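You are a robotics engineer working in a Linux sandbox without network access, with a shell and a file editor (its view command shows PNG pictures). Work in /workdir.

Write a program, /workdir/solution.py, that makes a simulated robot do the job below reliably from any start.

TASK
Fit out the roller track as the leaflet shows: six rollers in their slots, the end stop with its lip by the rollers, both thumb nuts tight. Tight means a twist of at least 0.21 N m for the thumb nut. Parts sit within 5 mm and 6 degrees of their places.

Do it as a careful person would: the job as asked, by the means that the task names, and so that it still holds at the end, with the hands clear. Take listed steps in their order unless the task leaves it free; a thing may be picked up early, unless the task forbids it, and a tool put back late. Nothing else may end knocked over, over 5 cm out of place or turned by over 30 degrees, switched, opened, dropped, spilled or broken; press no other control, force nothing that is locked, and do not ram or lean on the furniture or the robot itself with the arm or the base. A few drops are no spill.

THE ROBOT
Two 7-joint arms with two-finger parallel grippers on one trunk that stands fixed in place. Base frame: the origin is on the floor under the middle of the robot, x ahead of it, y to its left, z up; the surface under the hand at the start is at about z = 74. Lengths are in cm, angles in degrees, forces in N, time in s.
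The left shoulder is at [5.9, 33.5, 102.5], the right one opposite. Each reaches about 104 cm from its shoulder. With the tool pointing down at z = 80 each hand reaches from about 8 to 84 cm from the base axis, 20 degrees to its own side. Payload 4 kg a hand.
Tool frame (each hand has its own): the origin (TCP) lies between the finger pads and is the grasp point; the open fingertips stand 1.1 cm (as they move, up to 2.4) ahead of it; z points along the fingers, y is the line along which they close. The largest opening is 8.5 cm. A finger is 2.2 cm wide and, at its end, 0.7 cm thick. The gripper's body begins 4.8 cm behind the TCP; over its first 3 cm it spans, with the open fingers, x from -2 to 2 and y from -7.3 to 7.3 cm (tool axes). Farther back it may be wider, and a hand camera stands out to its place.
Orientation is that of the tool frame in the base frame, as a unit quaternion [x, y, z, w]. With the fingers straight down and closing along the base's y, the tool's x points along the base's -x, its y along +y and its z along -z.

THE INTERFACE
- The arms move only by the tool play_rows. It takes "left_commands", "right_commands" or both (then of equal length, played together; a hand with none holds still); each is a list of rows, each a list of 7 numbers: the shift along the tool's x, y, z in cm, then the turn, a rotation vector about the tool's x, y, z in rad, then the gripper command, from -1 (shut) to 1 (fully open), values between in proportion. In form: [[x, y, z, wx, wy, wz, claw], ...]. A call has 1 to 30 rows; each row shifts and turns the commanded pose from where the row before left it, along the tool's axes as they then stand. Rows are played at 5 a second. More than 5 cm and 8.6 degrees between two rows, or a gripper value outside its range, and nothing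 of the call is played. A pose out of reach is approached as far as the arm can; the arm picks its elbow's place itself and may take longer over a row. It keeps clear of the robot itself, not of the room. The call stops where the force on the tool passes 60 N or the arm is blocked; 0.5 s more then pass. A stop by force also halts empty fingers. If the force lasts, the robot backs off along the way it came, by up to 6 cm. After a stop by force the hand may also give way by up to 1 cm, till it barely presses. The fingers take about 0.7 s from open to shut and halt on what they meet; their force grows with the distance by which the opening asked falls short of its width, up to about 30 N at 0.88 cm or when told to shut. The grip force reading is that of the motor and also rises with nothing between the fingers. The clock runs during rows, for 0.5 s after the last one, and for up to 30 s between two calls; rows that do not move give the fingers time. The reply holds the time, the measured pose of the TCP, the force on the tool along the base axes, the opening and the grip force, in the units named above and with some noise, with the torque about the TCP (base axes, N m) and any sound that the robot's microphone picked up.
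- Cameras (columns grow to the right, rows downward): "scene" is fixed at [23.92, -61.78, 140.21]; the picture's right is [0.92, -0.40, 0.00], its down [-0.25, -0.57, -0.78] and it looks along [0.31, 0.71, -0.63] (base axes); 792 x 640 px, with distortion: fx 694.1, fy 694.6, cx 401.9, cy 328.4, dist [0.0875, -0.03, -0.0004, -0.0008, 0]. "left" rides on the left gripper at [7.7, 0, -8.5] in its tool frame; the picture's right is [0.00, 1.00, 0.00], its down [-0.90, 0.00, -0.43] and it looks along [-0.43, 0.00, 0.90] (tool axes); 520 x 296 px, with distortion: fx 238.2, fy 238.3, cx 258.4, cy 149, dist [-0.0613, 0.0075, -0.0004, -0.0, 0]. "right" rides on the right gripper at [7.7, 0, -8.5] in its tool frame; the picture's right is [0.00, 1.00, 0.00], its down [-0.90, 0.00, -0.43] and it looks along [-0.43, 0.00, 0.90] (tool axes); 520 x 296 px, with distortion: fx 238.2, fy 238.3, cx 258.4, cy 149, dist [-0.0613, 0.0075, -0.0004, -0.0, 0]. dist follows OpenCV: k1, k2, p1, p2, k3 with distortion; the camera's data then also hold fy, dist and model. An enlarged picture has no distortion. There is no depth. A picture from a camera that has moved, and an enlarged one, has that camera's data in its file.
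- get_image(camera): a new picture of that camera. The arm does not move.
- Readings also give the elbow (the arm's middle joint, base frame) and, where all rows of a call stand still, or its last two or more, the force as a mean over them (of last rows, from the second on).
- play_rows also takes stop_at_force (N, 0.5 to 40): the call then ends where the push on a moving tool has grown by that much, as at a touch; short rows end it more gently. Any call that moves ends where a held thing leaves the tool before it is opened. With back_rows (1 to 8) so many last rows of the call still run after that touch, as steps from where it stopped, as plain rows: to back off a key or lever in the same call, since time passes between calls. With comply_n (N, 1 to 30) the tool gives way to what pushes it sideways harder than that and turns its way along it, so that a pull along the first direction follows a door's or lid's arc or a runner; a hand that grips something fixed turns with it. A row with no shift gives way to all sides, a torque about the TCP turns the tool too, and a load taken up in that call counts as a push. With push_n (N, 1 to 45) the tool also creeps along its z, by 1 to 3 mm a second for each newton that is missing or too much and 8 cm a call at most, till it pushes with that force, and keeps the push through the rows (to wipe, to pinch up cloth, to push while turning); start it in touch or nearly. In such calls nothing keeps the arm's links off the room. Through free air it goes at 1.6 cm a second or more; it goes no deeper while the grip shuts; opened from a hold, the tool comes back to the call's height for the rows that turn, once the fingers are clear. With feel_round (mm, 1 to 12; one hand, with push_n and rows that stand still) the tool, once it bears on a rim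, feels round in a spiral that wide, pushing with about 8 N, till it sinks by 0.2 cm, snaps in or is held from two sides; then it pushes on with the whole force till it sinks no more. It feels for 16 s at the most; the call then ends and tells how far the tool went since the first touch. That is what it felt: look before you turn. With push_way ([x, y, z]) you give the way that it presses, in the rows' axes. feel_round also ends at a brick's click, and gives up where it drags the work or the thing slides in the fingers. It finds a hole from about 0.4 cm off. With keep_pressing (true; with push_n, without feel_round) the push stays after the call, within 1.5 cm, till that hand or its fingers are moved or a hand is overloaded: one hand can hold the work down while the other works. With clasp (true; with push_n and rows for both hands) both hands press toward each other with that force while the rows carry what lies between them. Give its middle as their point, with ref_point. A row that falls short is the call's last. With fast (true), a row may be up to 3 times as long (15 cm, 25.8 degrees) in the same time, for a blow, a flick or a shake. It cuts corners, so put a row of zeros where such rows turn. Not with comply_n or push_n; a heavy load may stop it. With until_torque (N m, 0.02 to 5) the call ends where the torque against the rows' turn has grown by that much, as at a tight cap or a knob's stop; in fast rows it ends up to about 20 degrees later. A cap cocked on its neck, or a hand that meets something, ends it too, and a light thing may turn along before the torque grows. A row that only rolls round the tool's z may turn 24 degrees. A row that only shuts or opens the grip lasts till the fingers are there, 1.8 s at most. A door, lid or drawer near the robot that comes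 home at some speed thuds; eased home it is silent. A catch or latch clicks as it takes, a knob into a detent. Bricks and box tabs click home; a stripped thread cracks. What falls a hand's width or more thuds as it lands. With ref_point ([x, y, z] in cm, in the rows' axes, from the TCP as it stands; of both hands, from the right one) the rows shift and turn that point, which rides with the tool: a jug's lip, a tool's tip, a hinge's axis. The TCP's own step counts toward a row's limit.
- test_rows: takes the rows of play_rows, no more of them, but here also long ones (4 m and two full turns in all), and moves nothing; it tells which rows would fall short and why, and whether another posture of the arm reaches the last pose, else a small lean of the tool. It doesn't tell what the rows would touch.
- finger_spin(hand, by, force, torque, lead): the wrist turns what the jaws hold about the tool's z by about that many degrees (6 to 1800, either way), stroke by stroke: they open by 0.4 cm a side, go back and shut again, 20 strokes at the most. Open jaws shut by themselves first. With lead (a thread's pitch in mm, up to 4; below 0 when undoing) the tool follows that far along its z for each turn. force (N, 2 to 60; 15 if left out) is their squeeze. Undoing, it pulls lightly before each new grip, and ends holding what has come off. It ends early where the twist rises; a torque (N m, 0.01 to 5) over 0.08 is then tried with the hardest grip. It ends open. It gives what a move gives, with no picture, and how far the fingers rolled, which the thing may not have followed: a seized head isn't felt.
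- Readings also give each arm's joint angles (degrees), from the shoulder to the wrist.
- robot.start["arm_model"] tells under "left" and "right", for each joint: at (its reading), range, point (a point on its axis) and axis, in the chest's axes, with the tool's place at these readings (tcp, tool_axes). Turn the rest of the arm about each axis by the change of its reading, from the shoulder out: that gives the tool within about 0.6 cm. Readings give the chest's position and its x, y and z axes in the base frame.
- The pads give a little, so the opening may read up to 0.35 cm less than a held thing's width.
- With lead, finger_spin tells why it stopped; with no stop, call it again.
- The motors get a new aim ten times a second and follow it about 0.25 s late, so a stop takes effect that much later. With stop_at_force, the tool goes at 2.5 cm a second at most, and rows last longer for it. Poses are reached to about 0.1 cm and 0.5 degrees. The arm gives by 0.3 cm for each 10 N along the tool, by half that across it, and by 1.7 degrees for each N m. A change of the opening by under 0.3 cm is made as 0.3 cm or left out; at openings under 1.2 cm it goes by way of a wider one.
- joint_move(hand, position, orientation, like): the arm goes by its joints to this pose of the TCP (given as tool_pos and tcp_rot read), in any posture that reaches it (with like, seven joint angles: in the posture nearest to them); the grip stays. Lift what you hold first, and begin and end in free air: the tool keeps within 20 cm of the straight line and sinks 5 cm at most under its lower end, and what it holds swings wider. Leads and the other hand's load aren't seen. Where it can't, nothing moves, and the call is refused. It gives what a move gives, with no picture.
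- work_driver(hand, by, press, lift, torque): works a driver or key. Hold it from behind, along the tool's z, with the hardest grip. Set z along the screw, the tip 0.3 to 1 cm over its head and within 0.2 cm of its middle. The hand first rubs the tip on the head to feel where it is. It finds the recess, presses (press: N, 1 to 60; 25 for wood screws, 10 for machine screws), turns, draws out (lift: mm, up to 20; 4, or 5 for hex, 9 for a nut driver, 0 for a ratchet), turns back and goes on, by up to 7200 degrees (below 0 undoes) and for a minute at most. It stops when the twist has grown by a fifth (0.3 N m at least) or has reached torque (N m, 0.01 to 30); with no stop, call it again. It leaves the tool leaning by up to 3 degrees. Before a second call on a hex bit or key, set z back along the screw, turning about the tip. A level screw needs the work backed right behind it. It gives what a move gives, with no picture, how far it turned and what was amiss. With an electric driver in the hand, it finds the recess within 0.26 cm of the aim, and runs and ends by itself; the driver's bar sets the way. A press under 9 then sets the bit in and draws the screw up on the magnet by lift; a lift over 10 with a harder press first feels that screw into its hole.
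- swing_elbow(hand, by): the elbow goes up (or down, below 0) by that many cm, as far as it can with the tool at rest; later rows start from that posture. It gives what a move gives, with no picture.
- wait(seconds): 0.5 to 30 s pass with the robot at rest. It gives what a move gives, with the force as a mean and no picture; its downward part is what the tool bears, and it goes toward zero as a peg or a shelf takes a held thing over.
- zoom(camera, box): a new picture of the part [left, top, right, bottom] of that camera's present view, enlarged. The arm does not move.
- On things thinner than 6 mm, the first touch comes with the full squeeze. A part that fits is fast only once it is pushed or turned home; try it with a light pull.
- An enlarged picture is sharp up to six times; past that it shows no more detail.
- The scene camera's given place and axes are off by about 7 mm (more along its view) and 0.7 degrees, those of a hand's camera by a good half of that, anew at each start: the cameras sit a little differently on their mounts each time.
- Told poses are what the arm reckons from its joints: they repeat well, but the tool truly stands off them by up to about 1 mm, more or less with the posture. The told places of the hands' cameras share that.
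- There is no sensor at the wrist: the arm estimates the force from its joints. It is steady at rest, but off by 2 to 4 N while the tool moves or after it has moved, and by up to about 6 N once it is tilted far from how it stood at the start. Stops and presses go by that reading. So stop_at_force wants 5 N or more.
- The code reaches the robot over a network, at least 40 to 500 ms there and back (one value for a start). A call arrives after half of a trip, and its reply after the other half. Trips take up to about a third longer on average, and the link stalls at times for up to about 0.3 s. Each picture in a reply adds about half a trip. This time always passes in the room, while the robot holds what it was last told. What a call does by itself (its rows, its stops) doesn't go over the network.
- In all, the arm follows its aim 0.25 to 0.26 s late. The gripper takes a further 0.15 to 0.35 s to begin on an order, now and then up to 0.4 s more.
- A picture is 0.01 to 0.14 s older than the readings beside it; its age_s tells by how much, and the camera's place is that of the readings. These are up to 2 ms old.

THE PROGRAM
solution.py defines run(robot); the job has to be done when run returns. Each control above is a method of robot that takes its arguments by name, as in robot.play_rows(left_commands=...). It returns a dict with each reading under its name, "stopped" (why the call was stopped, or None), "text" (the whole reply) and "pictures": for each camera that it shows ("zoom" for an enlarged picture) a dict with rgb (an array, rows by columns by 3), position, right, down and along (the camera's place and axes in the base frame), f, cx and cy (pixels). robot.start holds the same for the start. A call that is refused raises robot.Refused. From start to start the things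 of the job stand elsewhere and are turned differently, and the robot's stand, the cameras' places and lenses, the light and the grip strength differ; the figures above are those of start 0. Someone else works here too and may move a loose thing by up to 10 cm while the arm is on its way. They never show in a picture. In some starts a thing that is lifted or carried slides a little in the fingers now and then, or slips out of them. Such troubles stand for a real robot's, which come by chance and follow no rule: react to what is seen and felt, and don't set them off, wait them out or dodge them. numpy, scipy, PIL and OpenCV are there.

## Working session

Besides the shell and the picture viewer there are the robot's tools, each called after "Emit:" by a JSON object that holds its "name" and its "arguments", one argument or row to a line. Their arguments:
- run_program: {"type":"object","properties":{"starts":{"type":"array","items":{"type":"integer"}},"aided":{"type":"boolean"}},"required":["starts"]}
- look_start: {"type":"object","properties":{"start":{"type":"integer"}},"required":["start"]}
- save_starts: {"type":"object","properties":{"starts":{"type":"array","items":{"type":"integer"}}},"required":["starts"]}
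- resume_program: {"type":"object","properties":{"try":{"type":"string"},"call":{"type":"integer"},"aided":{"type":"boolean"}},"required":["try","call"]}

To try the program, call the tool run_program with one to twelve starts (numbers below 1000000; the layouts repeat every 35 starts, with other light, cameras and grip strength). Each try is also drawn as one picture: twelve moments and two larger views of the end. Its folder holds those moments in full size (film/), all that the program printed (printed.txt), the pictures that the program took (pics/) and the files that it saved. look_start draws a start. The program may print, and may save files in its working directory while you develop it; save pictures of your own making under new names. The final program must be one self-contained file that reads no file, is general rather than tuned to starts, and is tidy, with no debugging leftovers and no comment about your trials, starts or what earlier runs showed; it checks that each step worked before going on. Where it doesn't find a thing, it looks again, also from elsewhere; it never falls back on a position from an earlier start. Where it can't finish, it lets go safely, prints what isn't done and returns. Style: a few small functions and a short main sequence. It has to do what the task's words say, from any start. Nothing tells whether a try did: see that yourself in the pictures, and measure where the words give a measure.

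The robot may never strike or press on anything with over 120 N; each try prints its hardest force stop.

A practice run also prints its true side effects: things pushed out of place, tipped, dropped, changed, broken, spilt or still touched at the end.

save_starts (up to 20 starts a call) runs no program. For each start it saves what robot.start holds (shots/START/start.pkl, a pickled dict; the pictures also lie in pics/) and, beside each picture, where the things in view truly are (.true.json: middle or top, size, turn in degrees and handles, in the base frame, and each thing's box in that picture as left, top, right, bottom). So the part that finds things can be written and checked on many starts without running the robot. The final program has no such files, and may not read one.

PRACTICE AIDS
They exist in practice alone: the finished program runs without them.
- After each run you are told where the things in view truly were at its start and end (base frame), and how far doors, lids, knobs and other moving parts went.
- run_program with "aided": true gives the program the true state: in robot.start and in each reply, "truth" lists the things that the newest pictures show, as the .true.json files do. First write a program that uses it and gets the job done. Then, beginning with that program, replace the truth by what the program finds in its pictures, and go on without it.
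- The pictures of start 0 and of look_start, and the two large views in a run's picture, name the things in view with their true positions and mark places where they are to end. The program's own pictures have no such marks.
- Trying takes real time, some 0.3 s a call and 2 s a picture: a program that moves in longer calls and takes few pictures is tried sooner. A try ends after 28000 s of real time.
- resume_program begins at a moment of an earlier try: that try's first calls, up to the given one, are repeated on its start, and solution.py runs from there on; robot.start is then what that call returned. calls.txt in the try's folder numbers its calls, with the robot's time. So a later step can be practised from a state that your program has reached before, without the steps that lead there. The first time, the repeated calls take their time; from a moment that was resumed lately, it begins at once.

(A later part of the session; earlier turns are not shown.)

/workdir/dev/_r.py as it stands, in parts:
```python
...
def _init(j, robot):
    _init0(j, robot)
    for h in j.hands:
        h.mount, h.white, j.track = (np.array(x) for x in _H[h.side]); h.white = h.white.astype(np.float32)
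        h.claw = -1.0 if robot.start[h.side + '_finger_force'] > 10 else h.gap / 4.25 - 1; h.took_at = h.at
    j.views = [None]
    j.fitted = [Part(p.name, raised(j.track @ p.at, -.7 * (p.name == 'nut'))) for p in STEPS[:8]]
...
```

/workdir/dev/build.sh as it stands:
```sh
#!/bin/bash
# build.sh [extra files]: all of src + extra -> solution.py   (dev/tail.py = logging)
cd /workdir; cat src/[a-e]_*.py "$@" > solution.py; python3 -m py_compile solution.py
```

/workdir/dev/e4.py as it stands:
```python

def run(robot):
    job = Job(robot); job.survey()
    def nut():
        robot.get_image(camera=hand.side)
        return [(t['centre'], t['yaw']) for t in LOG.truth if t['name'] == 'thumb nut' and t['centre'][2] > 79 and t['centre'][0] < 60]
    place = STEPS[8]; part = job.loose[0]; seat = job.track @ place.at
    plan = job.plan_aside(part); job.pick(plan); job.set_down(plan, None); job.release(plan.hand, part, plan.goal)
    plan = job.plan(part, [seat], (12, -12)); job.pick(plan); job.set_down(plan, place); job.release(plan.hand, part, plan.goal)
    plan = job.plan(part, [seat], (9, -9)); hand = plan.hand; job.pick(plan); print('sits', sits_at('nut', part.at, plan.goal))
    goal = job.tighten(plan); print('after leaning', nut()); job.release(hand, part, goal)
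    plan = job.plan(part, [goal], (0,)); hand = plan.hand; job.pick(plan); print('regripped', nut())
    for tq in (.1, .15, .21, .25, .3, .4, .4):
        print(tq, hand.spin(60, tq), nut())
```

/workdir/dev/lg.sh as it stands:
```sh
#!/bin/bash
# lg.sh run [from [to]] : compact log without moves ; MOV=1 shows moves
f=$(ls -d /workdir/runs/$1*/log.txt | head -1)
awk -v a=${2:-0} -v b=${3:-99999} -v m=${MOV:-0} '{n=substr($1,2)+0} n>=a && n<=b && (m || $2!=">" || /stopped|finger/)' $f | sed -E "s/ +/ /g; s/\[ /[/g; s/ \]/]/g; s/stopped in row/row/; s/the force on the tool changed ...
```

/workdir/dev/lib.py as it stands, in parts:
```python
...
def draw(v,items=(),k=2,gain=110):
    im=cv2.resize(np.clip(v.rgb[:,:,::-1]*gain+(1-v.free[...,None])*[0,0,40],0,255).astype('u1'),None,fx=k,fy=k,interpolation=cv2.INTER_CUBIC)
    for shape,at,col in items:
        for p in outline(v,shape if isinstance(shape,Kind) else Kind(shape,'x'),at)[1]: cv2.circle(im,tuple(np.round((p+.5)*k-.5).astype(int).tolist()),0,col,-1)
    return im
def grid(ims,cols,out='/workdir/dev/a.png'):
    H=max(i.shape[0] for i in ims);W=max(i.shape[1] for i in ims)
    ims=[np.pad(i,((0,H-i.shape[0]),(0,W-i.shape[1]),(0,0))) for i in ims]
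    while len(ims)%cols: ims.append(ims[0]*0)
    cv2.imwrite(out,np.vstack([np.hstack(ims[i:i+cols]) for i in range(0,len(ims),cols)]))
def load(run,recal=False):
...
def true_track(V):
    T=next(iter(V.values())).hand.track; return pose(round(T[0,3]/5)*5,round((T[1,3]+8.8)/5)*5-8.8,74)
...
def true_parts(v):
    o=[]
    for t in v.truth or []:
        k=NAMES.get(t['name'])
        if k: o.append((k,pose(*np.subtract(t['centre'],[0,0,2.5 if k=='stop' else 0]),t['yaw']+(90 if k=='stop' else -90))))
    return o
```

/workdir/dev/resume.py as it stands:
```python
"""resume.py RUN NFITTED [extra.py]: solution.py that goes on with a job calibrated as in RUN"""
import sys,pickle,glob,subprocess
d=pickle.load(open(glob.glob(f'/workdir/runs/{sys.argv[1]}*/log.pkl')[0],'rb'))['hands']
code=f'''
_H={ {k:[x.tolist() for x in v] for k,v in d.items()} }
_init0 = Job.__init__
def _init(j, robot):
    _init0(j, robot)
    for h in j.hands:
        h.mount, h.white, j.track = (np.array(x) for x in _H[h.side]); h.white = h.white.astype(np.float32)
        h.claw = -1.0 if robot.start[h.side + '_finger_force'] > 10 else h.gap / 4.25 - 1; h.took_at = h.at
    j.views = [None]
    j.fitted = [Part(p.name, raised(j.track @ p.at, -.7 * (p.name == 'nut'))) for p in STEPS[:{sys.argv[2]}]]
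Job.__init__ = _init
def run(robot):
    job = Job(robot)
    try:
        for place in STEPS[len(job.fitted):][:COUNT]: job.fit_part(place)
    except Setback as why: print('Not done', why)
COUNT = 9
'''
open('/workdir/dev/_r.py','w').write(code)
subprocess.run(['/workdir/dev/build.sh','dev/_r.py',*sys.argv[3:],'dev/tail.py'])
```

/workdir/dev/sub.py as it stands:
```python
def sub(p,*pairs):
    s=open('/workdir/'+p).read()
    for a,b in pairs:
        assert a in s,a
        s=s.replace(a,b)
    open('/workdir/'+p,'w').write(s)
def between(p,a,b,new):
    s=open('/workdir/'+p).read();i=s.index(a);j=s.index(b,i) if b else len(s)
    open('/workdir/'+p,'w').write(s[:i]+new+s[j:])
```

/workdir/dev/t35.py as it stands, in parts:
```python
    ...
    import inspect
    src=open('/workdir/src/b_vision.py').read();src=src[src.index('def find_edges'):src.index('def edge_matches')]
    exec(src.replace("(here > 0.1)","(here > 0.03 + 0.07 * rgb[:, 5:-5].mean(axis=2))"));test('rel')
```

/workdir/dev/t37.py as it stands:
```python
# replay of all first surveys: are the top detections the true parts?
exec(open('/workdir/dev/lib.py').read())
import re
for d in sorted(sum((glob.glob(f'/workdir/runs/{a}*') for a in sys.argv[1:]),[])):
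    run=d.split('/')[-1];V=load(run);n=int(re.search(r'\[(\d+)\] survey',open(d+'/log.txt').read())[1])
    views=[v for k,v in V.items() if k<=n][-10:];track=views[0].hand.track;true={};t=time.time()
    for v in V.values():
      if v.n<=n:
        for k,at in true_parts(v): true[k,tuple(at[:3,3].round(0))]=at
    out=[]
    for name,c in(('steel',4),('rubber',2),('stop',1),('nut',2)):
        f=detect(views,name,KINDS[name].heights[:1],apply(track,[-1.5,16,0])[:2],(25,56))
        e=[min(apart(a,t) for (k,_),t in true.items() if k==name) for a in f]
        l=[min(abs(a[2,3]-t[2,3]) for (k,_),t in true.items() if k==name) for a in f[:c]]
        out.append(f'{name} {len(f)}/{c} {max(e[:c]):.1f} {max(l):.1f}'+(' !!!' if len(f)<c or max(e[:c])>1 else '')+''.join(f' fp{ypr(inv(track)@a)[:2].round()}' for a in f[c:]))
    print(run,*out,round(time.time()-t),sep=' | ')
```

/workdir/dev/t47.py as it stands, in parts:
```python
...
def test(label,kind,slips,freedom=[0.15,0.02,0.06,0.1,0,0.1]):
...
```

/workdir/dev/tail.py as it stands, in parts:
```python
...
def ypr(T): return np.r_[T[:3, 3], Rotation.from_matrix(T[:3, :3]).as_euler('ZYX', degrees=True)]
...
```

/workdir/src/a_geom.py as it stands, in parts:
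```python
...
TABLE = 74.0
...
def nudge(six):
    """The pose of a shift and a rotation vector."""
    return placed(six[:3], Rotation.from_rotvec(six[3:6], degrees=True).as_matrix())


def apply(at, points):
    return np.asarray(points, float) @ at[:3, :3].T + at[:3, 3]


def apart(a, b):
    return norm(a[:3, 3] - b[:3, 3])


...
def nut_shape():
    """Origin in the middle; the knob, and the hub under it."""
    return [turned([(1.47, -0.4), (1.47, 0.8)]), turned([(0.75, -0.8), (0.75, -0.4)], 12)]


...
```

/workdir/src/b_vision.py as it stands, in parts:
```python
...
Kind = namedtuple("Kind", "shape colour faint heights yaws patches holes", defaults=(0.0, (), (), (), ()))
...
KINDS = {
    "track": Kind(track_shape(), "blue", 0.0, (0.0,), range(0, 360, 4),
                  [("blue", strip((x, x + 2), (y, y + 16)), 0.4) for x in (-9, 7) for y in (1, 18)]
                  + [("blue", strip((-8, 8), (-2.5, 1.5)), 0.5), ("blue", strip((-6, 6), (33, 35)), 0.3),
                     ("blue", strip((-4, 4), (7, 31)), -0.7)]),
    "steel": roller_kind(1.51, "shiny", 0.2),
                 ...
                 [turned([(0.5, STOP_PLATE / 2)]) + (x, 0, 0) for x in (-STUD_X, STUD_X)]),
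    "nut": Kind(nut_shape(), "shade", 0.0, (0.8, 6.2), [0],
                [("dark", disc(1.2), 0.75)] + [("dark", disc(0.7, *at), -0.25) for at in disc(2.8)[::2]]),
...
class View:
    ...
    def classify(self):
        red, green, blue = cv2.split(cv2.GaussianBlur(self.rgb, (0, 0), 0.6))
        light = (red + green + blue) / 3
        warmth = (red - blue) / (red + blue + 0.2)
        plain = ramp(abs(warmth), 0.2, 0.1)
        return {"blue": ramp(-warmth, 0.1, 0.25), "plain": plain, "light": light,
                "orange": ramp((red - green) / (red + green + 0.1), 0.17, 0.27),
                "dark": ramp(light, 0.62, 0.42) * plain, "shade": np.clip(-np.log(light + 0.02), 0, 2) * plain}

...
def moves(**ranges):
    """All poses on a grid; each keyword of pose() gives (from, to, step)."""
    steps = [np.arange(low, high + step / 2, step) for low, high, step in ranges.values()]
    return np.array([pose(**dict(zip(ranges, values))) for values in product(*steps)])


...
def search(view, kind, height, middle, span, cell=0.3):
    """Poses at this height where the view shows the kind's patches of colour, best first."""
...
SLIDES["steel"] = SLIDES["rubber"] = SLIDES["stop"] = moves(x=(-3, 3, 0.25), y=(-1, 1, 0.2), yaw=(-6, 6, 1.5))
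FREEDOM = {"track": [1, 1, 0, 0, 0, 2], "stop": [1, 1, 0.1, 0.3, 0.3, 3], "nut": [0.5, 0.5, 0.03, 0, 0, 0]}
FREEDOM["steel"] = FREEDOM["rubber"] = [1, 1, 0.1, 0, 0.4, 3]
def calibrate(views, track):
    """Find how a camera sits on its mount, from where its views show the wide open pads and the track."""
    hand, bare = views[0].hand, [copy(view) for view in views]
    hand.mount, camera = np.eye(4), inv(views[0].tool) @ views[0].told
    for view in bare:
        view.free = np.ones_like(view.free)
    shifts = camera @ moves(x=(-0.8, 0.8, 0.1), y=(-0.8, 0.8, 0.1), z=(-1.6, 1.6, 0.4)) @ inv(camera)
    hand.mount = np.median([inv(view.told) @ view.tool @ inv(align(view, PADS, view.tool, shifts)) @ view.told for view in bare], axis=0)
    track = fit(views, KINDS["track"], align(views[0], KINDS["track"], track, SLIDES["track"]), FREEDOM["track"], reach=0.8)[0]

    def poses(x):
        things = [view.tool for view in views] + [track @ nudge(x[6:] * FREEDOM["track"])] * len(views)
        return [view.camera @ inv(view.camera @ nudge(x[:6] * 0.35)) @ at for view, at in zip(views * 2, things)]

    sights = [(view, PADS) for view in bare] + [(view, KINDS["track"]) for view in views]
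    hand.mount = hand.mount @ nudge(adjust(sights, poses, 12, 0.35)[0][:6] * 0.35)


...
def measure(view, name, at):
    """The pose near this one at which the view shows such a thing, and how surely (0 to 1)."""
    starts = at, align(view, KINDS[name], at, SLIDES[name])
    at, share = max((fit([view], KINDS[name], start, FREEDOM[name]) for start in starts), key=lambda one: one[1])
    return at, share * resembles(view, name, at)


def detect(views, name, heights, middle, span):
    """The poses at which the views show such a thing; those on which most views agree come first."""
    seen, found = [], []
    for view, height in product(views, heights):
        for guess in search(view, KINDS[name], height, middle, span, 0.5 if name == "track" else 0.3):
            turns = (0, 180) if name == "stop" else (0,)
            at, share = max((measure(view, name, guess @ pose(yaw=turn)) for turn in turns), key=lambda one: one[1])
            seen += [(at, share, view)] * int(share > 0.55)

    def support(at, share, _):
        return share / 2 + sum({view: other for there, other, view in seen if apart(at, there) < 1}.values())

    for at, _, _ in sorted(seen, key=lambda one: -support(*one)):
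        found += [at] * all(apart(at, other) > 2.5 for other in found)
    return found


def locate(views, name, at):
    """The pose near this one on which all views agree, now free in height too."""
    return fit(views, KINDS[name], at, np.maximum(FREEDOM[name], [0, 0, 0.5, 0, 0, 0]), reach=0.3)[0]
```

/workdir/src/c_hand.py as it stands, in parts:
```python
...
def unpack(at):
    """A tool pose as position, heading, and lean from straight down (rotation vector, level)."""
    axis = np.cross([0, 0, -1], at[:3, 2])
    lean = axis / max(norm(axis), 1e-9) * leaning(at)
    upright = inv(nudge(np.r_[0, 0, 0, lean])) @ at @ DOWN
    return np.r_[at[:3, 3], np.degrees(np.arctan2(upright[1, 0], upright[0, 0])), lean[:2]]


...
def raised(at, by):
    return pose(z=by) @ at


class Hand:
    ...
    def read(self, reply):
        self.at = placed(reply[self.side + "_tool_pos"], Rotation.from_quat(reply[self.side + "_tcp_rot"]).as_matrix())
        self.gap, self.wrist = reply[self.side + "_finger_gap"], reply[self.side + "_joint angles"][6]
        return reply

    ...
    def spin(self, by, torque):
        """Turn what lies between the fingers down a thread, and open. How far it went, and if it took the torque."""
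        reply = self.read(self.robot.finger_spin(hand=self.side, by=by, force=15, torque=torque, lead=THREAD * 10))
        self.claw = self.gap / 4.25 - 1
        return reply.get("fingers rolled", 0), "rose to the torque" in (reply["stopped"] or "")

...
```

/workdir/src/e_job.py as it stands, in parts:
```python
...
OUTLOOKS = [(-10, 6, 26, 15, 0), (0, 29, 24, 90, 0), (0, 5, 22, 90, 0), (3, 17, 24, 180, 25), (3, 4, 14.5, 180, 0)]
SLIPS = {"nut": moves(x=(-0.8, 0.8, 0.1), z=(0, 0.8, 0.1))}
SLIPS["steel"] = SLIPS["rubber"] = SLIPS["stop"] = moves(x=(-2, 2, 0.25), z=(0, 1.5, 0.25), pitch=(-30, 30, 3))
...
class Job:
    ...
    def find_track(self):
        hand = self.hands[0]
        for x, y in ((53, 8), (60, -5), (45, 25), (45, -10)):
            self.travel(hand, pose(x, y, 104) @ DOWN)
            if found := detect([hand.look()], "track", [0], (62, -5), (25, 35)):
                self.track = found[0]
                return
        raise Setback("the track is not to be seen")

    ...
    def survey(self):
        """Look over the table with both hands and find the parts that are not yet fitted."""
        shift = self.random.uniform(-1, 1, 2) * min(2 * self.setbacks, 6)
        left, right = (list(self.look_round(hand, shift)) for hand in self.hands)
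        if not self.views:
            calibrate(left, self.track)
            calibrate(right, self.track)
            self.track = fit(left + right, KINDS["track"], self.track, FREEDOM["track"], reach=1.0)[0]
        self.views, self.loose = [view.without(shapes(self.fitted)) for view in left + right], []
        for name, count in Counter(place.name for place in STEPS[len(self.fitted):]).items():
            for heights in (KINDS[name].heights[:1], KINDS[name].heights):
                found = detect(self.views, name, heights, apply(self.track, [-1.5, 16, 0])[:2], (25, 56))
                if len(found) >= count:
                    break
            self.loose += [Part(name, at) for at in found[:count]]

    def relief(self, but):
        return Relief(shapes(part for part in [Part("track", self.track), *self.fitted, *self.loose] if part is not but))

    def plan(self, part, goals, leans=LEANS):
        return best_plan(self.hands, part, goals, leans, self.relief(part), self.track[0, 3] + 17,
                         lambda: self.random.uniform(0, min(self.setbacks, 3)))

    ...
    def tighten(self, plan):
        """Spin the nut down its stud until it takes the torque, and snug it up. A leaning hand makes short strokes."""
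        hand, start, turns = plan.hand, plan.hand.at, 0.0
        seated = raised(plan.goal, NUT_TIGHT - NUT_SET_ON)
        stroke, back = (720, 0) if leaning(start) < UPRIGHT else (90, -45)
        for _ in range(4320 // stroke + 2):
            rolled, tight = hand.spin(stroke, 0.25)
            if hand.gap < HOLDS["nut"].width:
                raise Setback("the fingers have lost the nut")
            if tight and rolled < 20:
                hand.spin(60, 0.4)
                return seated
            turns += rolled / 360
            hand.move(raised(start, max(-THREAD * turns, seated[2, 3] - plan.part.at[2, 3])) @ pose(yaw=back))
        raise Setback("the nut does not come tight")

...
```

```bash
cd /workdir && python3 - <<'EOF'
exec(open('dev/sub.py').read())
sub('src/b_vision.py',
('''"shade": np.clip(-np.log(light + 0.02), 0, 2) * plain}''','''"shade": np.clip(-np.log(light + 0.02), 0, 2) * plain,
                "black": np.clip(0.3 - np.log(np.max([red, green, blue], axis=0) + 0.02), 0, 2.5)}'''),
('Kind(nut_shape(), "shade"','Kind(nut_shape(), "black"'))
sub('src/a_geom.py',('(1.47, -0.4), (1.47, 0.8)','(1.455, -0.4), (1.455, 0.8)'))
sub('src/e_job.py',('moves(x=(-0.8, 0.8, 0.1), z=(0, 0.8, 0.1))','moves(x=(-0.4, 0.4, 0.1), z=(0, 0.8, 0.1))'))
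EOF
cat > dev/t48.py <<'EOF'
__name__='x';exec(open('/workdir/dev/t47.py').read())
test('new',KINDS['nut'],SLIPS['nut'])
for run,v,true in M:
    at,sh=measure(v,'nut',true)
    if sh<.5: print(run,v.n,sh,ypr(true),unpack(v.tool))
del D,M
exec(open('/workdir/dev/t35.py').read())
test('shade',None,'rubber');test('black',{'rubber':KINDS['rubber']._replace(colour='black')},'rubber')
EOF
python3 dev/t48.py
```

```text
new held 140 mean [-0.07 -0.    0.04  0.93  0.93] sd [0.06 0.04 0.07 0.08 0.08] max [0.26 0.15 0.27] min [0.57 0.7  0.7  0.7 ]
     stud 28 mean [-0.03  0.02 -0.03  0.95] max [0.16 0.09 0.19] min [0.   0.9  0.92 0.92]
     stud near 1 mean [-0.05  0.01 -0.06  0.92] max [0.05 0.01 0.06] min [0.92]
     table 54 mean [ 0.   -0.01  0.03  0.99] max [0.11 0.15 0.16] min [0.82 0.86 0.9  1.  ]
     table near 43 mean [ 0.   -0.01  0.02  0.93] max [0.13 0.09 0.14] min [0.71 0.73 0.77 0.78]
015_start83 218 0.0 [ 72.6 -18.8  80.2 -70.    0.    0. ] [  79.24  -15.35   85.05 -179.89    0.01   -8.95]
shade rubber loose       24 mean [-0.05  0.01 -0.13 -0.03  0.93] max [0.14 0.17 0.23 0.55] min share [0.91 0.91 0.91]
shade rubber loose near  24 mean [-0.03  0.01 -0.05 -0.    0.84] max [0.13 0.14 0.14 0.54] min share [0.73 0.76 0.78]
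shade rubber placed      30 mean [-0.   -0.02 -0.07 -0.05  0.81] max [0.14 0.15 0.17 0.41] min share [0.65 0.66 0.73]
shade rubber placed near 3 mean [ 0.05 -0.12 -0.07  0.06  0.72] max [0.08 0.14 0.08 0.07] min share [0.64 0.75 0.77]
black rubber loose       24 mean [-0.05  0.01 -0.13 -0.03  0.93] max [0.13 0.17 0.23 0.54] min share [0.91 0.91 0.91]
black rubber loose near  24 mean [-0.03  0.01 -0.05 -0.    0.84] max [0.13 0.14 0.14 0.54] min share [0.73 0.76 0.77]
black rubber placed      30 mean [-0.01 -0.03 -0.02 -0.03  0.8 ] max [0.14 0.16 0.35 0.4 ] min share [0.62 0.63 0.68]
black rubber placed near 3 mean [ 0.05 -0.12 -0.06  0.06  0.73] max [0.08 0.14 0.08 0.08] min share [0.65 0.77 0.77]
```

```bash
cd /workdir; python3 dev/resume.py 015_start77 8 dev/e4.py
```

```text
(no output)
```

Emit:
{"name": "resume_program", "arguments": {
  "try": "015_start77",
  "call": 185,
  "aided": true
}}

```text
start 77: the program ran to its end; ended at 1108 s after 148 calls; force stops 0; side effects: none; picture: runs/019_start77/film.png
truly, at the start (base frame, cm): steel roller middle [49.2, -34.4, 76.3], turned 99.0 degrees; steel roller middle [64.6, 36.5, 76.3], turned 106.0 degrees; steel roller middle [50.1, -40.5, 76.3], turned 99.0 degrees; rubber roller middle [66.2, 30.5, 76.3], turned 106.0 degrees; steel roller middle [67.9, 24.5, 76.3], turned 106.0 degrees; rubber roller middle [48.3, -28.3, 76.3], turned 99.0 degrees; end stop middle [75.0, 7.8, 76.5], turned 9.0 degrees; thumb nut middle [71.7, -11.7, 74.8], turned 145.0 degrees; thumb nut middle [72.0, -19.1, 74.8], turned -172.0 degrees; roller board middle [66.2, 30.5, 74.6], turned -74.0 degrees; roller board middle [49.2, -34.4, 74.6], turned -81.0 degrees; tape hub middle [55.3, -50.6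, 76.4], turned 90.0 degrees; hub board middle [60.0, -56.0, 74.6], turned -90.0 degrees; tape hub middle [64.7, -56.0, 76.4], turned 90.0 degrees; tape hub middle [55.3, -61.4, 76.4], turned 90.0 degrees; address label middle [54.5, 52.5, 81.5], turned -90.0 degrees
truly, at the end (base frame, cm): steel roller middle [60.1, 3.0, 78.0], turned 90.0 degrees; steel roller middle [60.1, 8.0, 78.0], turned 90.0 degrees; steel roller middle [60.1, -7.0, 78.0], turned 90.0 degrees; rubber roller middle [60.1, -12.0, 78.0], turned 90.0 degrees; steel roller middle [60.2, 13.1, 78.0], turned 90.0 degrees; rubber roller middle [60.1, -2.0, 78.0], turned 90.0 degrees; end stop middle [60.0, -18.8, 81.5], turned -90.0 degrees; thumb nut middle [67.6, -18.8, 80.2], turned -35.0 degrees; thumb nut middle [52.4, -18.8, 80.2], turned 171.0 degrees; roller board middle [49.2, -34.4, 74.6], turned -81.0 degrees; address label middle [54.5, 52.5, 81.5], turned -90.0 degrees; teal mailer right inner wall middle [37.3, 59.2, 74.1], turned to 0.0 degrees (shut 90.0, open 0.0); tape hub middle [55.3, -50.6, 76.4], turned 90.0 degrees; label feeder middle [58.6, 52.5, 77.7], turned -90.0 degrees; teal mailer right wall top middle [37.3, 62.4, 74.1], turned to 0.0 degrees (shut 90.0, open 0.0); teal mailer right outer wall middle [37.3, 65.7, 74.1], turned to -0.0 degrees (shut 90.0, open 0.0)
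truly, parts that move: teal mailer right inner wall turns from 90 (shut) to 0 (open) degrees: 0 at the start, 0 to 0 on the way, 0 at the end; teal mailer right wall top turns from 90 (shut) to 0 (open) degrees: 0 at the start, 0 to 0 on the way, 0 at the end; teal mailer right outer wall turns from 90 (shut) to 0 (open) degrees: -0 at the start, -0 to -0 on the way, -0 at the end
sits True
after leaning [([52.4, -18.8, 80.2], 178.0)]
regripped [([52.4, -18.8, 80.2], 178.0)]
0.1 (1.0, True) [([52.4, -18.8, 80.2], 179.0)]
0.15 (0.0, True) [([52.4, -18.8, 80.2], 179.0)]
0.21 (0.0, True) [([52.4, -18.8, 80.2], 179.0)]
0.25 (1.0, True) [([52.4, -18.8, 80.2], 176.0)]
0.3 (1.0, True) [([52.4, -18.8, 80.2], 172.0)]
0.4 (0.0, True) [([52.4, -18.8, 80.2], 172.0)]
0.4 (60.0, False) [([52.4, -18.8, 80.2], 171.0)]
```

```bash
cd /workdir; python3 - <<'EOF'
import pickle,glob,numpy as np
for d in sorted(glob.glob('/workdir/runs/01[45]*')):
    P=pickle.load(open(d+'/log.pkl','rb'))['pics']
    print(d[-7:],[round(max(p['state'][s+'_finger_force'] for p in P)) for s in('left','right')],end='; ')
exec(open('/workdir/dev/sub.py').read())
sub('src/e_job.py',('''                hand.spin(60, 0.4)
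''','''                hand.spin(60, 0.4)
                hand.spin(30, 0.4)
'''))
EOF
echo; dev/lg.sh 019 56 76 | cut -c1-170 | head -16; grep -h "'torque': 0.4" runs/015*/log.txt | grep -oE "rose|'fingers rolled': [0-9.]+" | tr '\n' ' '
```

```text
start71 [31, 31]; start72 [46, 45]; start73 [30, 30]; start74 [38, 39]; start75 [31, 32]; start76 [40, 40]; start77 [38, 38]; start78 [43, 44]; start79 [23, 24]; start80 [24, 24]; start81 [44, 43]; start82 [44, 45]; start83 [44, 44]; start84 [28, 28]; start85 [35, 34]; start86 [34, 34]; start87 [29, 30]; start94 [27, 27]; 
[59] > play_r r 6 {saf: 7} t=685.7 [52.07 -18.88 83.39 -164.98 3.14 -11.51] gap 2.96 F [1.2, 1.3, 2.6] Tz .1 q7 -11.8 {'stopped': "row 6 (right hand): F was asked; the co
[60] sight nut slip [-.01 . .04 . . -.] goal [-.02 .01 . -.01] miss [-.05 -.03 .17 -.07] sh [.86 .83 .8 .6] ERR [.05 .02 .17] .0 true [52.4, -18.8, 80.9] tilt 0
[63] measure nut [52.39 -18.78 80.9 -164.97 . .] sh 1.00 [1. 1.] ERR [-.01 .02 .] .0 true [52.4, -18.8, 80.9] tilt 0
[63] released nut off [.01 -.06 .05 . . .] ERR [. .02 .05] .0 true [52.4, -18.8, 80.9] tilt 0
[66] measure nut [52.4 -18.78 80.95 -164.97 . .] sh 1.00 [1. 1.] ERR [. .02 .05] .0 true [52.4, -18.8, 80.9] tilt 0
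[68] measure nut [52.38 -18.77 80.95 -164.97 . .] sh .85 [.85 .85] ERR [-.02 .03 .05] .0 true [52.4, -18.8, 80.9] tilt 0
[70] gripping nut gap 2.96 ERR [.02 .03 .11] .0 true [52.4, -18.8, 80.9] tilt 0
[71] > finger r 0 {'by': 90, 'force': 15, 'torque': .25, 'lead': 1.25} t=709.0 [52.19 -18.86 83.3 105. 2.52 -8.58] gap 4.49 F [.8, 1.1, .2] Tz -.07 q7 -75.5 {'fingers rol
[73] > finger r 0 {'by': 90, 'force': 15, 'torque': .25, 'lead': 1.25} t=722.1 [52.2 -18.89 83.33 150. 2.19 -8.66] gap 4.52 F [.9, 2.7, .4] Tz .05 q7 -41.7 {'fingers roll
[75] > finger r 0 {'by': 90, 'force': 15, 'torque': .25, 'lead': 1.25} t=733.1 [52.12 -18.85 83.29 150. 2.3 -8.69] gap 4.52 F [1.5, 1.1, .8] Tz -.01 q7 -41.3 {'fingers ro
rose 'fingers rolled': 2.0 rose 'fingers rolled': 1.0 rose 'fingers rolled': 1.0 'fingers rolled': 60.0 'fingers rolled': 60.0 rose 'fingers rolled': 1.0 rose 'fingers rolled': 2.0 rose 'fingers rolled': 11.0 rose 'fingers rolled': 1.0 rose 'fingers rolled': 1.0 rose 'fingers rolled': 1.0 rose 'fingers rolled': 36.0 'fingers rolled': 60.0 rose 'fingers rolled': 1.0 rose 'fingers rolled': 1.0 rose 'fingers rolled': 1.0 rose 'fingers rolled': 1.0 rose 'fingers rolled': 1.0 
```

```bash
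cd /workdir && cat > dev/t49.py <<'EOF'
exec(open('/workdir/dev/lib.py').read())
for d in sorted(sum((glob.glob(f'/workdir/runs/{a}*') for a in sys.argv[1:]),[])):
    run=d.split('/')[-1];V=load(run);v=next(iter(V.values()));T=true_track(V);v.hand.mount=np.eye(4)
    g=search(v,KINDS['track'],0,(62,-5),(25,35),.5)
    print(run,v.n,T[:2,3],[(ypr(inv(T)@a)[[0,1,3]].round(1).tolist(),round(float(measure(v,'track',a)[1]),2)) for a in g[:3]],round(measure(v,'track',T)[1],2))
EOF
python3 dev/t49.py 014 015
```

```text
014_start71 3 [60.  -8.8] [([0.0, 0.3, 0.0], 0.82), ([0.5, 33.8, 180.0], 0.57), ([-3.0, 1.3, -8.0], 0.81)] 0.82
014_start72 3 [60.  -8.8] [([0.0, 0.3, 0.0], 0.82), ([0.5, 33.8, 180.0], 0.62), ([-3.0, 1.3, -8.0], 0.81)] 0.82
014_start73 3 [60.  -8.8] [([0.0, -0.2, 0.0], 0.77), ([0.0, 33.3, 180.0], 0.6), ([-3.0, 0.8, -8.0], 0.78)] 0.77
014_start74 3 [60.  -8.8] [([0.0, 0.3, 0.0], 0.93), ([1.0, 33.3, 176.0], 0.63), ([-3.0, -0.2, -8.0], 0.93)] 0.93
014_start75 4 [65.  -8.8] [([0.5, -0.7, 0.0], 0.75), ([0.5, 32.8, 180.0], 0.52), ([-3.0, -0.7, -8.0], 0.8)] 0.76
014_start76 3 [60.   1.2] [] 0.72
015_start77 4 [ 60.  -18.8] [([1.0, -1.2, 0.0], 0.9), ([1.5, 32.3, 180.0], 0.54), ([-2.5, -0.7, -8.0], 0.89)] 0.89
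015_start78 3 [60.  -8.8] [([0.0, -0.2, 0.0], 0.81), ([0.0, 32.8, 180.0], 0.57), ([-3.0, 0.8, -8.0], 0.81)] 0.81
015_start79 3 [60.  -8.8] [([0.5, -0.2, 0.0], 0.56), ([0.5, 32.8, 180.0], 0.47), ([-2.5, 0.3, -8.0], 0.52)] 0.54
015_start80 3 [60.  -8.8] [([0.0, -0.2, 0.0], 0.76), ([0.5, 33.3, 180.0], 0.58), ([-3.0, 0.8, -8.0], 0.76)] 0.76
015_start81 3 [ 65.  -13.8] [([1.0, 0.3, 0.0], 0.86), ([2.0, 32.8, 180.0], 0.57), ([4.5, -0.2, 8.0], 0.85)] 0.86
015_start82 3 [ 60.  -13.8] [([0.5, -0.7, 0.0], 0.85), ([1.0, 32.3, 180.0], 0.54), ([-3.0, -0.7, -12.0], 0.85)] 0.86
015_start83 3 [ 65.  -18.8] [([0.5, -0.7, 0.0], 0.87), ([0.5, 31.8, 180.0], 0.51), ([4.0, -1.2, 8.0], 0.87)] 0.87
015_start84 3 [ 65.  -13.8] [([0.5, 0.3, 0.0], 0.63), ([1.0, 32.8, 180.0], 0.49), ([4.0, -0.2, 8.0], 0.63)] 0.62
015_start85 3 [60.  -3.8] [([0.5, -0.7, 0.0], 0.59), ([-0.5, 33.3, -176.0], 0.41), ([-2.5, -0.2, -8.0], 0.53)] 0.57
015_start86 3 [60.  -8.8] [([0.5, 0.3, 0.0], 0.89), ([1.0, 33.3, 180.0], 0.63), ([-3.0, 0.3, -12.0], 0.8)] 0.89
015_start87 3 [60.  -8.8] [([0.5, -0.2, 0.0], 0.81), ([0.5, 32.8, 180.0], 0.62), ([-2.5, 0.8, -8.0], 0.8)] 0.81
015_start94 4 [70.  -8.8] [([0.0, -0.2, 0.0], 0.76), ([-0.5, 33.8, 180.0], 0.58), ([3.5, 0.8, 8.0], 0.72)] 0.76
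```

```bash
cd /workdir && cat > dev/t50.py <<'EOF'
exec(open('/workdir/dev/lib.py').read())
ims=[]
for run in ('015_start79','015_start85','014_start76'):
    V=load(run);v=next(iter(V.values()));T=true_track(V)
    ims.append(draw(v,[(KINDS['track'],T,(0,255,0))],1.3,170));ims.append(cv2.cvtColor(cv2.resize((v.classes['blue']*255).astype('u1'),None,fx=1.3,fy=1.3),8))
    print(v.hand.white)
grid(ims,2)
EOF
python3 dev/t50.py
```

```text
[106.11  98.34  87.86]
[86.19 87.18 84.21]
[97.01 97.37 97.36]
```

View /workdir/dev/a.png

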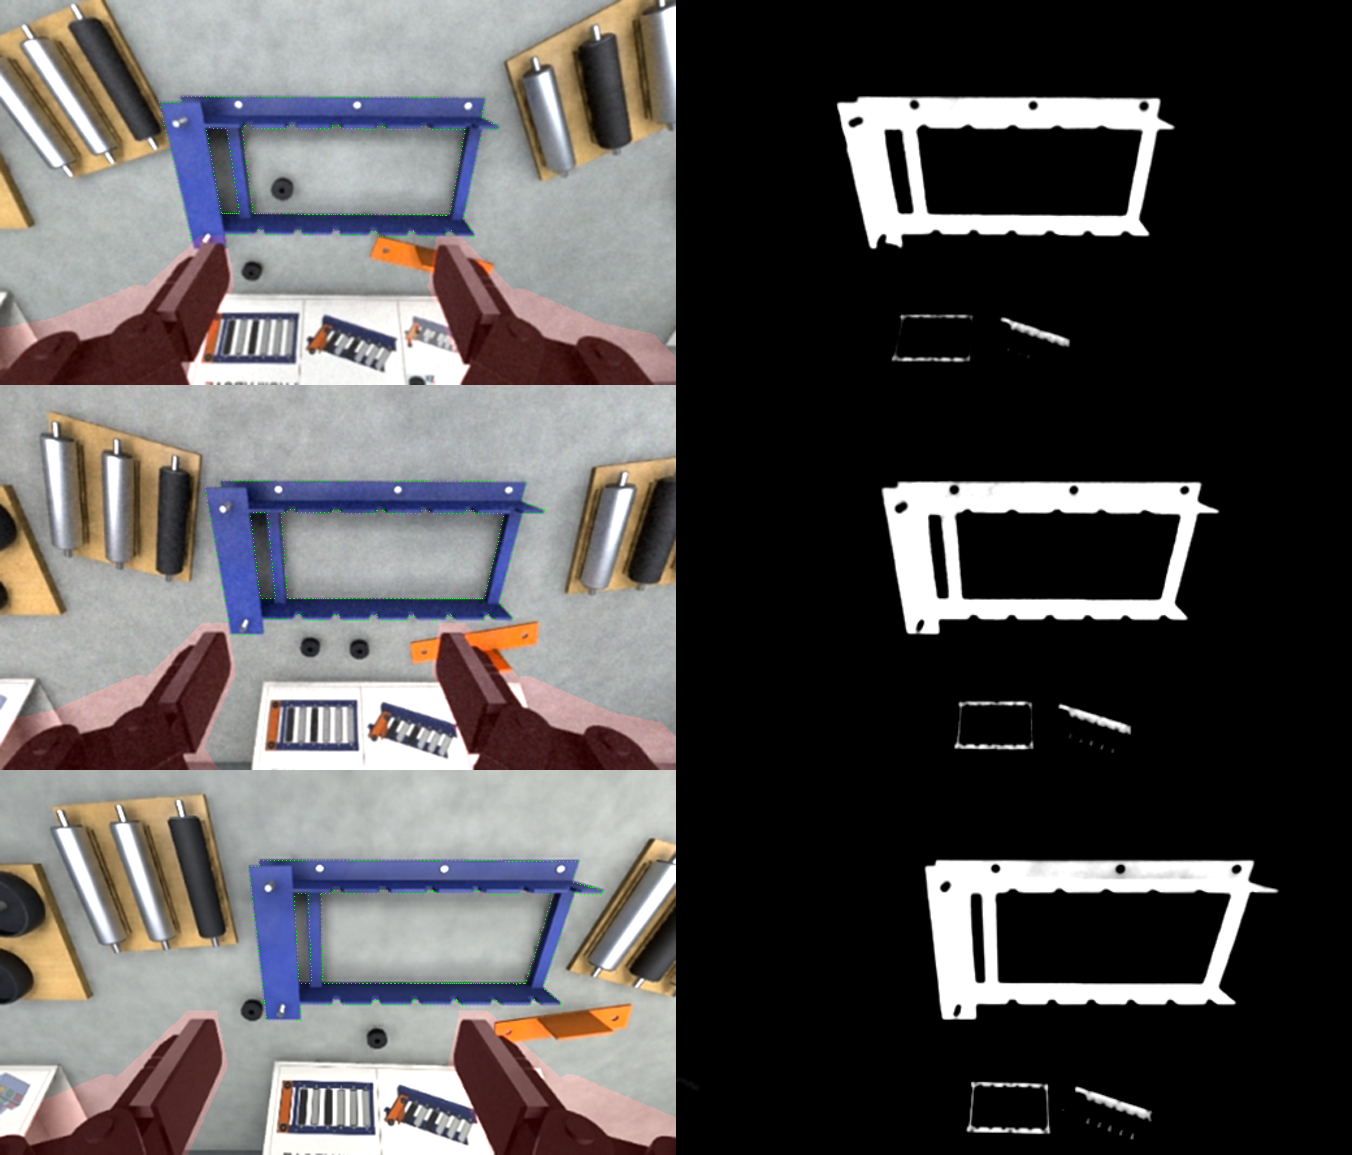

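```bash
cd /workdir && python3 - <<'EOF'
exec(open('dev/sub.py').read())
sub('src/b_vision.py',
('FREEDOM = {"track": [1, 1, 0, 0, 0, 2],','ON_TABLE = [1, 1, 0, 0, 0, 2]\nFREEDOM = {"track": [1, 1, 0.5, 0, 0, 2],'),
('SLIDES["track"]), FREEDOM["track"], reach=0.8)','SLIDES["track"]), ON_TABLE, reach=0.8)'),
('nudge(x[6:] * FREEDOM["track"])','nudge(x[6:] * ON_TABLE)'),
('''def detect(views, name, heights, middle, span):
    """The poses at which the views show such a thing; those on which most views agree come first."""''',
'''def detect(views, name, heights, middle, span, doubtful=np.inf):
    """The poses at which the views show such a thing; those on which most views agree come first.

    Beyond x = doubtful one view is not enough, as it may show a drawing on the leaflet.
    """'''),
('''    def support(at, share, _):
        return share / 2 + sum({view: other for there, other, view in seen if apart(at, there) < 1}.values())

    for at, _, _ in sorted(seen, key=lambda one: -support(*one)):
        found += [at] * all(apart(at, other) > 2.5 for other in found)
    return found
''','''    def support(at):
        return sum({view: share for there, share, view in seen if apart(at, there) < 1}.values())

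    for at, _, _ in sorted(seen, key=lambda one: -support(one[0]) - one[1] / 2):
        if all(apart(at, other) > 2.5 for other in found) and (at[0, 3] < doubtful or support(at) > 1):
            found.append(at)
    return found
'''))
sub('src/e_job.py',
('''"track", [0], (62, -5), (25, 35)):
                self.track = found[0]''','''"track", [0], (62, 5), (30, 55)):
                self.track = raised(found[0], TABLE - found[0][2, 3])'''),
('self.track, FREEDOM["track"], reach=1.0)','self.track, ON_TABLE, reach=1.0)'),
('[:2], (25, 56))','[:2], (25, 56), self.edge())'),
('self.relief(part), self.track[0, 3] + 17,','self.relief(part), self.edge(),'),
('''    def relief(self, but):''','''    def edge(self):
        """The x beyond which the leaflet may stand."""
        return self.track[0, 3] + 17

    def relief(self, but):'''))
sub('dev/t49.py',("(62,-5),(25,35)","(62,5),(30,55)"))
sub('dev/t37.py',("(25,56))","(25,56),track[0,3]+17)"))
EOF
python3 dev/t49.py 014 015 | cut -c1-100; python3 dev/t37.py 015
```

```text
014_start71 3 [60.  -8.8] [([0.0, 0.3, 0.0], 0.94), ([0.5, 33.8, 180.0], 0.62), ([-3.0, 1.3, -8.0], 
014_start72 3 [60.  -8.8] [([0.0, 0.3, 0.0], 0.92), ([0.5, 33.8, 180.0], 0.61), ([-3.0, 1.3, -8.0], 
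014_start73 3 [60.  -8.8] [([0.0, -0.2, 0.0], 0.91), ([0.0, 33.3, 180.0], 0.63), ([-3.0, 0.8, -8.0],
014_start74 3 [60.  -8.8] [([0.0, 0.3, 0.0], 0.94), ([1.0, 33.3, 176.0], 0.63), ([-3.0, -0.2, -8.0],
014_start75 4 [65.  -8.8] [([0.5, -0.7, 0.0], 0.86), ([0.5, 32.8, 180.0], 0.51), ([-3.0, -0.7, -8.0]
014_start76 3 [60.   1.2] [([0.0, 0.8, 0.0], 0.94), ([0.0, 34.3, 180.0], 0.61), ([-3.0, 1.8, -8.0], 
015_start77 4 [ 60.  -18.8] [([1.0, -1.2, 0.0], 0.91), ([1.5, 32.3, 180.0], 0.54), ([-2.5, -0.7, -8.
015_start78 3 [60.  -8.8] [([0.0, -0.2, 0.0], 0.95), ([0.0, 32.8, 180.0], 0.59), ([-3.0, 0.8, -8.0],
015_start79 3 [60.  -8.8] [([0.5, -0.2, 0.0], 0.9), ([0.5, 32.8, 180.0], 0.6), ([-2.5, 0.3, -8.0], 0
015_start80 3 [60.  -8.8] [([0.0, -0.2, 0.0], 0.85), ([0.5, 33.3, 180.0], 0.58), ([-3.0, 0.8, -8.0],
015_start81 3 [ 65.  -13.8] [([1.0, 0.3, 0.0], 0.9), ([2.0, 32.8, 180.0], 0.58), ([4.5, -0.2, 8.0], 
015_start82 3 [ 60.  -13.8] [([0.5, -0.7, 0.0], 0.94), ([1.0, 32.3, 180.0], 0.58), ([-3.0, -0.7, -12
015_start83 3 [ 65.  -18.8] [([0.5, -0.7, 0.0], 0.87), ([0.5, 31.8, 180.0], 0.52), ([4.0, -1.2, 8.0]
015_start84 3 [ 65.  -13.8] [([0.5, 0.3, 0.0], 0.91), ([1.0, 32.8, 180.0], 0.61), ([4.0, -0.2, 8.0],
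015_start85 3 [60.  -3.8] [([0.5, -0.2, 0.0], 0.97), ([0.5, 32.8, 180.0], 0.54), ([-3.0, -0.2, -12.0
015_start86 3 [60.  -8.8] [([0.5, 0.3, 0.0], 0.94), ([1.0, 33.3, 180.0], 0.59), ([-3.0, 0.3, -12.0],
015_start87 3 [60.  -8.8] [([0.5, -0.2, 0.0], 0.91), ([0.5, 32.8, 180.0], 0.62), ([-2.5, 0.8, -8.0],
015_start94 4 [70.  -8.8] [([0.0, -0.2, 0.0], 0.88), ([-0.5, 33.8, 180.0], 0.67), ([3.5, 0.8, 8.0], 
015_start77 | steel 5/4 0.1 0.0 fp[ 5. 34.] | rubber 2/2 0.1 0.0 | stop 1/1 0.1 0.0 | nut 2/2 0.1 0.0 | 33
015_start78 | steel 4/4 0.3 0.0 | rubber 2/2 0.2 0.0 | stop 1/1 0.1 0.0 | nut 2/2 0.1 0.0 | 42
015_start79 | steel 4/4 0.2 0.0 | rubber 2/2 0.1 0.0 | stop 1/1 0.3 0.0 | nut 2/2 0.1 0.0 | 32
015_start80 | steel 4/4 0.2 0.0 | rubber 2/2 0.2 0.0 | stop 1/1 0.1 0.0 | nut 3/2 0.2 0.0 fp[ -4. -39.] | 38
015_start81 | steel 4/4 0.2 0.0 | rubber 2/2 0.1 0.1 | stop 2/1 0.1 0.0 fp[16. 27.] | nut 2/2 0.2 0.0 | 33
015_start82 | steel 4/4 0.1 0.0 | rubber 2/2 0.1 0.0 | stop 1/1 0.0 0.0 | nut 2/2 0.1 0.0 | 33
015_start83 | steel 5/4 0.1 0.0 fp[-15. -23.] | rubber 2/2 0.1 0.0 | stop 1/1 0.1 0.0 | nut 4/2 0.1 0.0 fp[ 3. 43.] fp[ -5. -39.] | 33
015_start84 | steel 5/4 0.1 0.0 fp[-0. 36.] | rubber 2/2 0.1 0.0 | stop 1/1 0.1 0.1 | nut 4/2 0.1 0.0 fp[ 6. -8.] fp[ -5. -11.] | 36
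015_start85 | steel 4/4 0.1 0.0 | rubber 2/2 0.1 0.0 | stop 1/1 0.1 0.1 | nut 2/2 0.1 0.0 | 37
015_start86 | steel 4/4 0.1 0.0 | rubber 2/2 0.1 0.0 | stop 1/1 0.1 0.0 | nut 2/2 0.1 0.0 | 36
015_start87 | steel 5/4 2.6 0.0 !!! fp[-2. 57.] | rubber 2/2 0.1 0.0 | stop 1/1 0.1 0.0 | nut 3/2 0.1 0.0 fp[ -5. -39.] | 34
015_start94 | steel 4/4 0.7 0.0 | rubber 2/2 0.1 0.0 | stop 1/1 0.1 0.0 | nut 2/2 0.0 0.0 | 30
```

```bash
cd /workdir && cat > dev/t51.py <<'EOF'
# all single-view sightings of a kind in a survey: t51 RUN name [last call]
exec(open('/workdir/dev/lib.py').read())
import re
run,name=sys.argv[1:3];d=glob.glob(f'/workdir/runs/{run}*')[0];V=load(run)
n=int(sys.argv[3]) if sys.argv[3:] else int(re.search(r'\[(\d+)\] survey',open(d+'/log.txt').read())[1])
views=[v for k,v in V.items() if k<=n][-10:];track=views[0].hand.track;true={}
for v in views:
    for k,at in true_parts(v): true[k,tuple(at[:3,3].round(0))]=at
S=[]
for v in views:
  for h in KINDS[name].heights[:1]:
    for g in search(v,KINDS[name],h,apply(track,[-1.5,16,0])[:2],(25,56)):
        at,sh=measure(v,name,g)
        if sh>.5: S.append((round(at[1,3]),v.n,ypr(at)[:4],round(sh,2),round(min(apart(at,t) for (k,_),t in true.items() if k==name),1)))
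for s in sorted(S,key=lambda s:s[:2]): print(*s[1:])
EOF
python3 dev/t51.py 015_start87 steel
```

```text
22 [ 59.81 -34.05  76.33   0.91] 0.9 2.6
18 [ 60.34 -31.58  76.31   1.09] 0.6 0.4
18 [ 60.35 -31.58  76.31   1.44] 0.58 0.5
20 [ 59.8  -31.46  76.28   2.03] 0.75 0.1
18 [ 59.68 -25.33  76.27   1.34] 0.87 0.0
20 [ 59.71 -25.25  76.27   1.39] 0.62 0.1
20 [  59.69  -25.27   76.27 -179.35] 0.66 0.0
22 [ 59.56 -25.41  76.29   1.53] 0.51 0.2
8 [62.97 36.32 76.3  23.19] 0.87 0.1
8 [62.97 36.32 76.3  23.22] 0.87 0.1
10 [63.03 36.4  76.32 23.21] 0.61 0.2
10 [63.02 36.39 76.32 23.02] 0.64 0.2
12 [63.   36.31 76.29 23.27] 0.85 0.1
12 [62.99 36.3  76.29 23.26] 0.83 0.1
12 [63.08 36.19 76.28 25.41] 0.56 0.2
8 [58.08 47.74 76.3  22.12] 0.66 0.1
8 [58.04 47.76 76.29 20.32] 0.55 0.1
8 [58.07 47.7  76.29 20.5 ] 0.64 0.1
12 [58.08 48.24 76.29 18.4 ] 0.51 0.5
12 [58.04 48.4  76.29 17.1 ] 0.52 0.7
```

```bash
cd /workdir && python3 - <<'EOF'
exec(open('dev/sub.py').read())
between('src/b_vision.py','    def support(at):','def locate(','''    def support(at):
        return sum(max((share for there, share, source in seen if source is view and apart(at, there) < 1), default=0) for view in views)

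    for at, _, _ in sorted(seen, key=lambda one: -support(one[0]) - one[1] / 2):
        taken = any((abs(inv(other) @ at)[:2, 3] < np.ptp(np.vstack(KINDS[name].shape), axis=0)[:2]).all() for other in found)
        if not taken and (at[0, 3] < doubtful or support(at) > 1):
            found.append(at)
    return found


''')
EOF
python3 dev/t37.py 015_start87 015_start83 015_start94; dev/build.sh dev/tail.py
```

```text
015_start83 | steel 4/4 0.1 0.0 | rubber 2/2 0.1 0.0 | stop 1/1 0.1 0.0 | nut 4/2 0.1 0.0 fp[ 3. 43.] fp[ -5. -39.] | 33
015_start87 | steel 4/4 0.1 0.0 | rubber 2/2 0.1 0.0 | stop 1/1 0.1 0.0 | nut 3/2 0.1 0.0 fp[ -5. -39.] | 32
015_start94 | steel 4/4 0.7 0.0 | rubber 2/2 0.1 0.0 | stop 1/1 0.1 0.0 | nut 2/2 0.0 0.0 | 31
```

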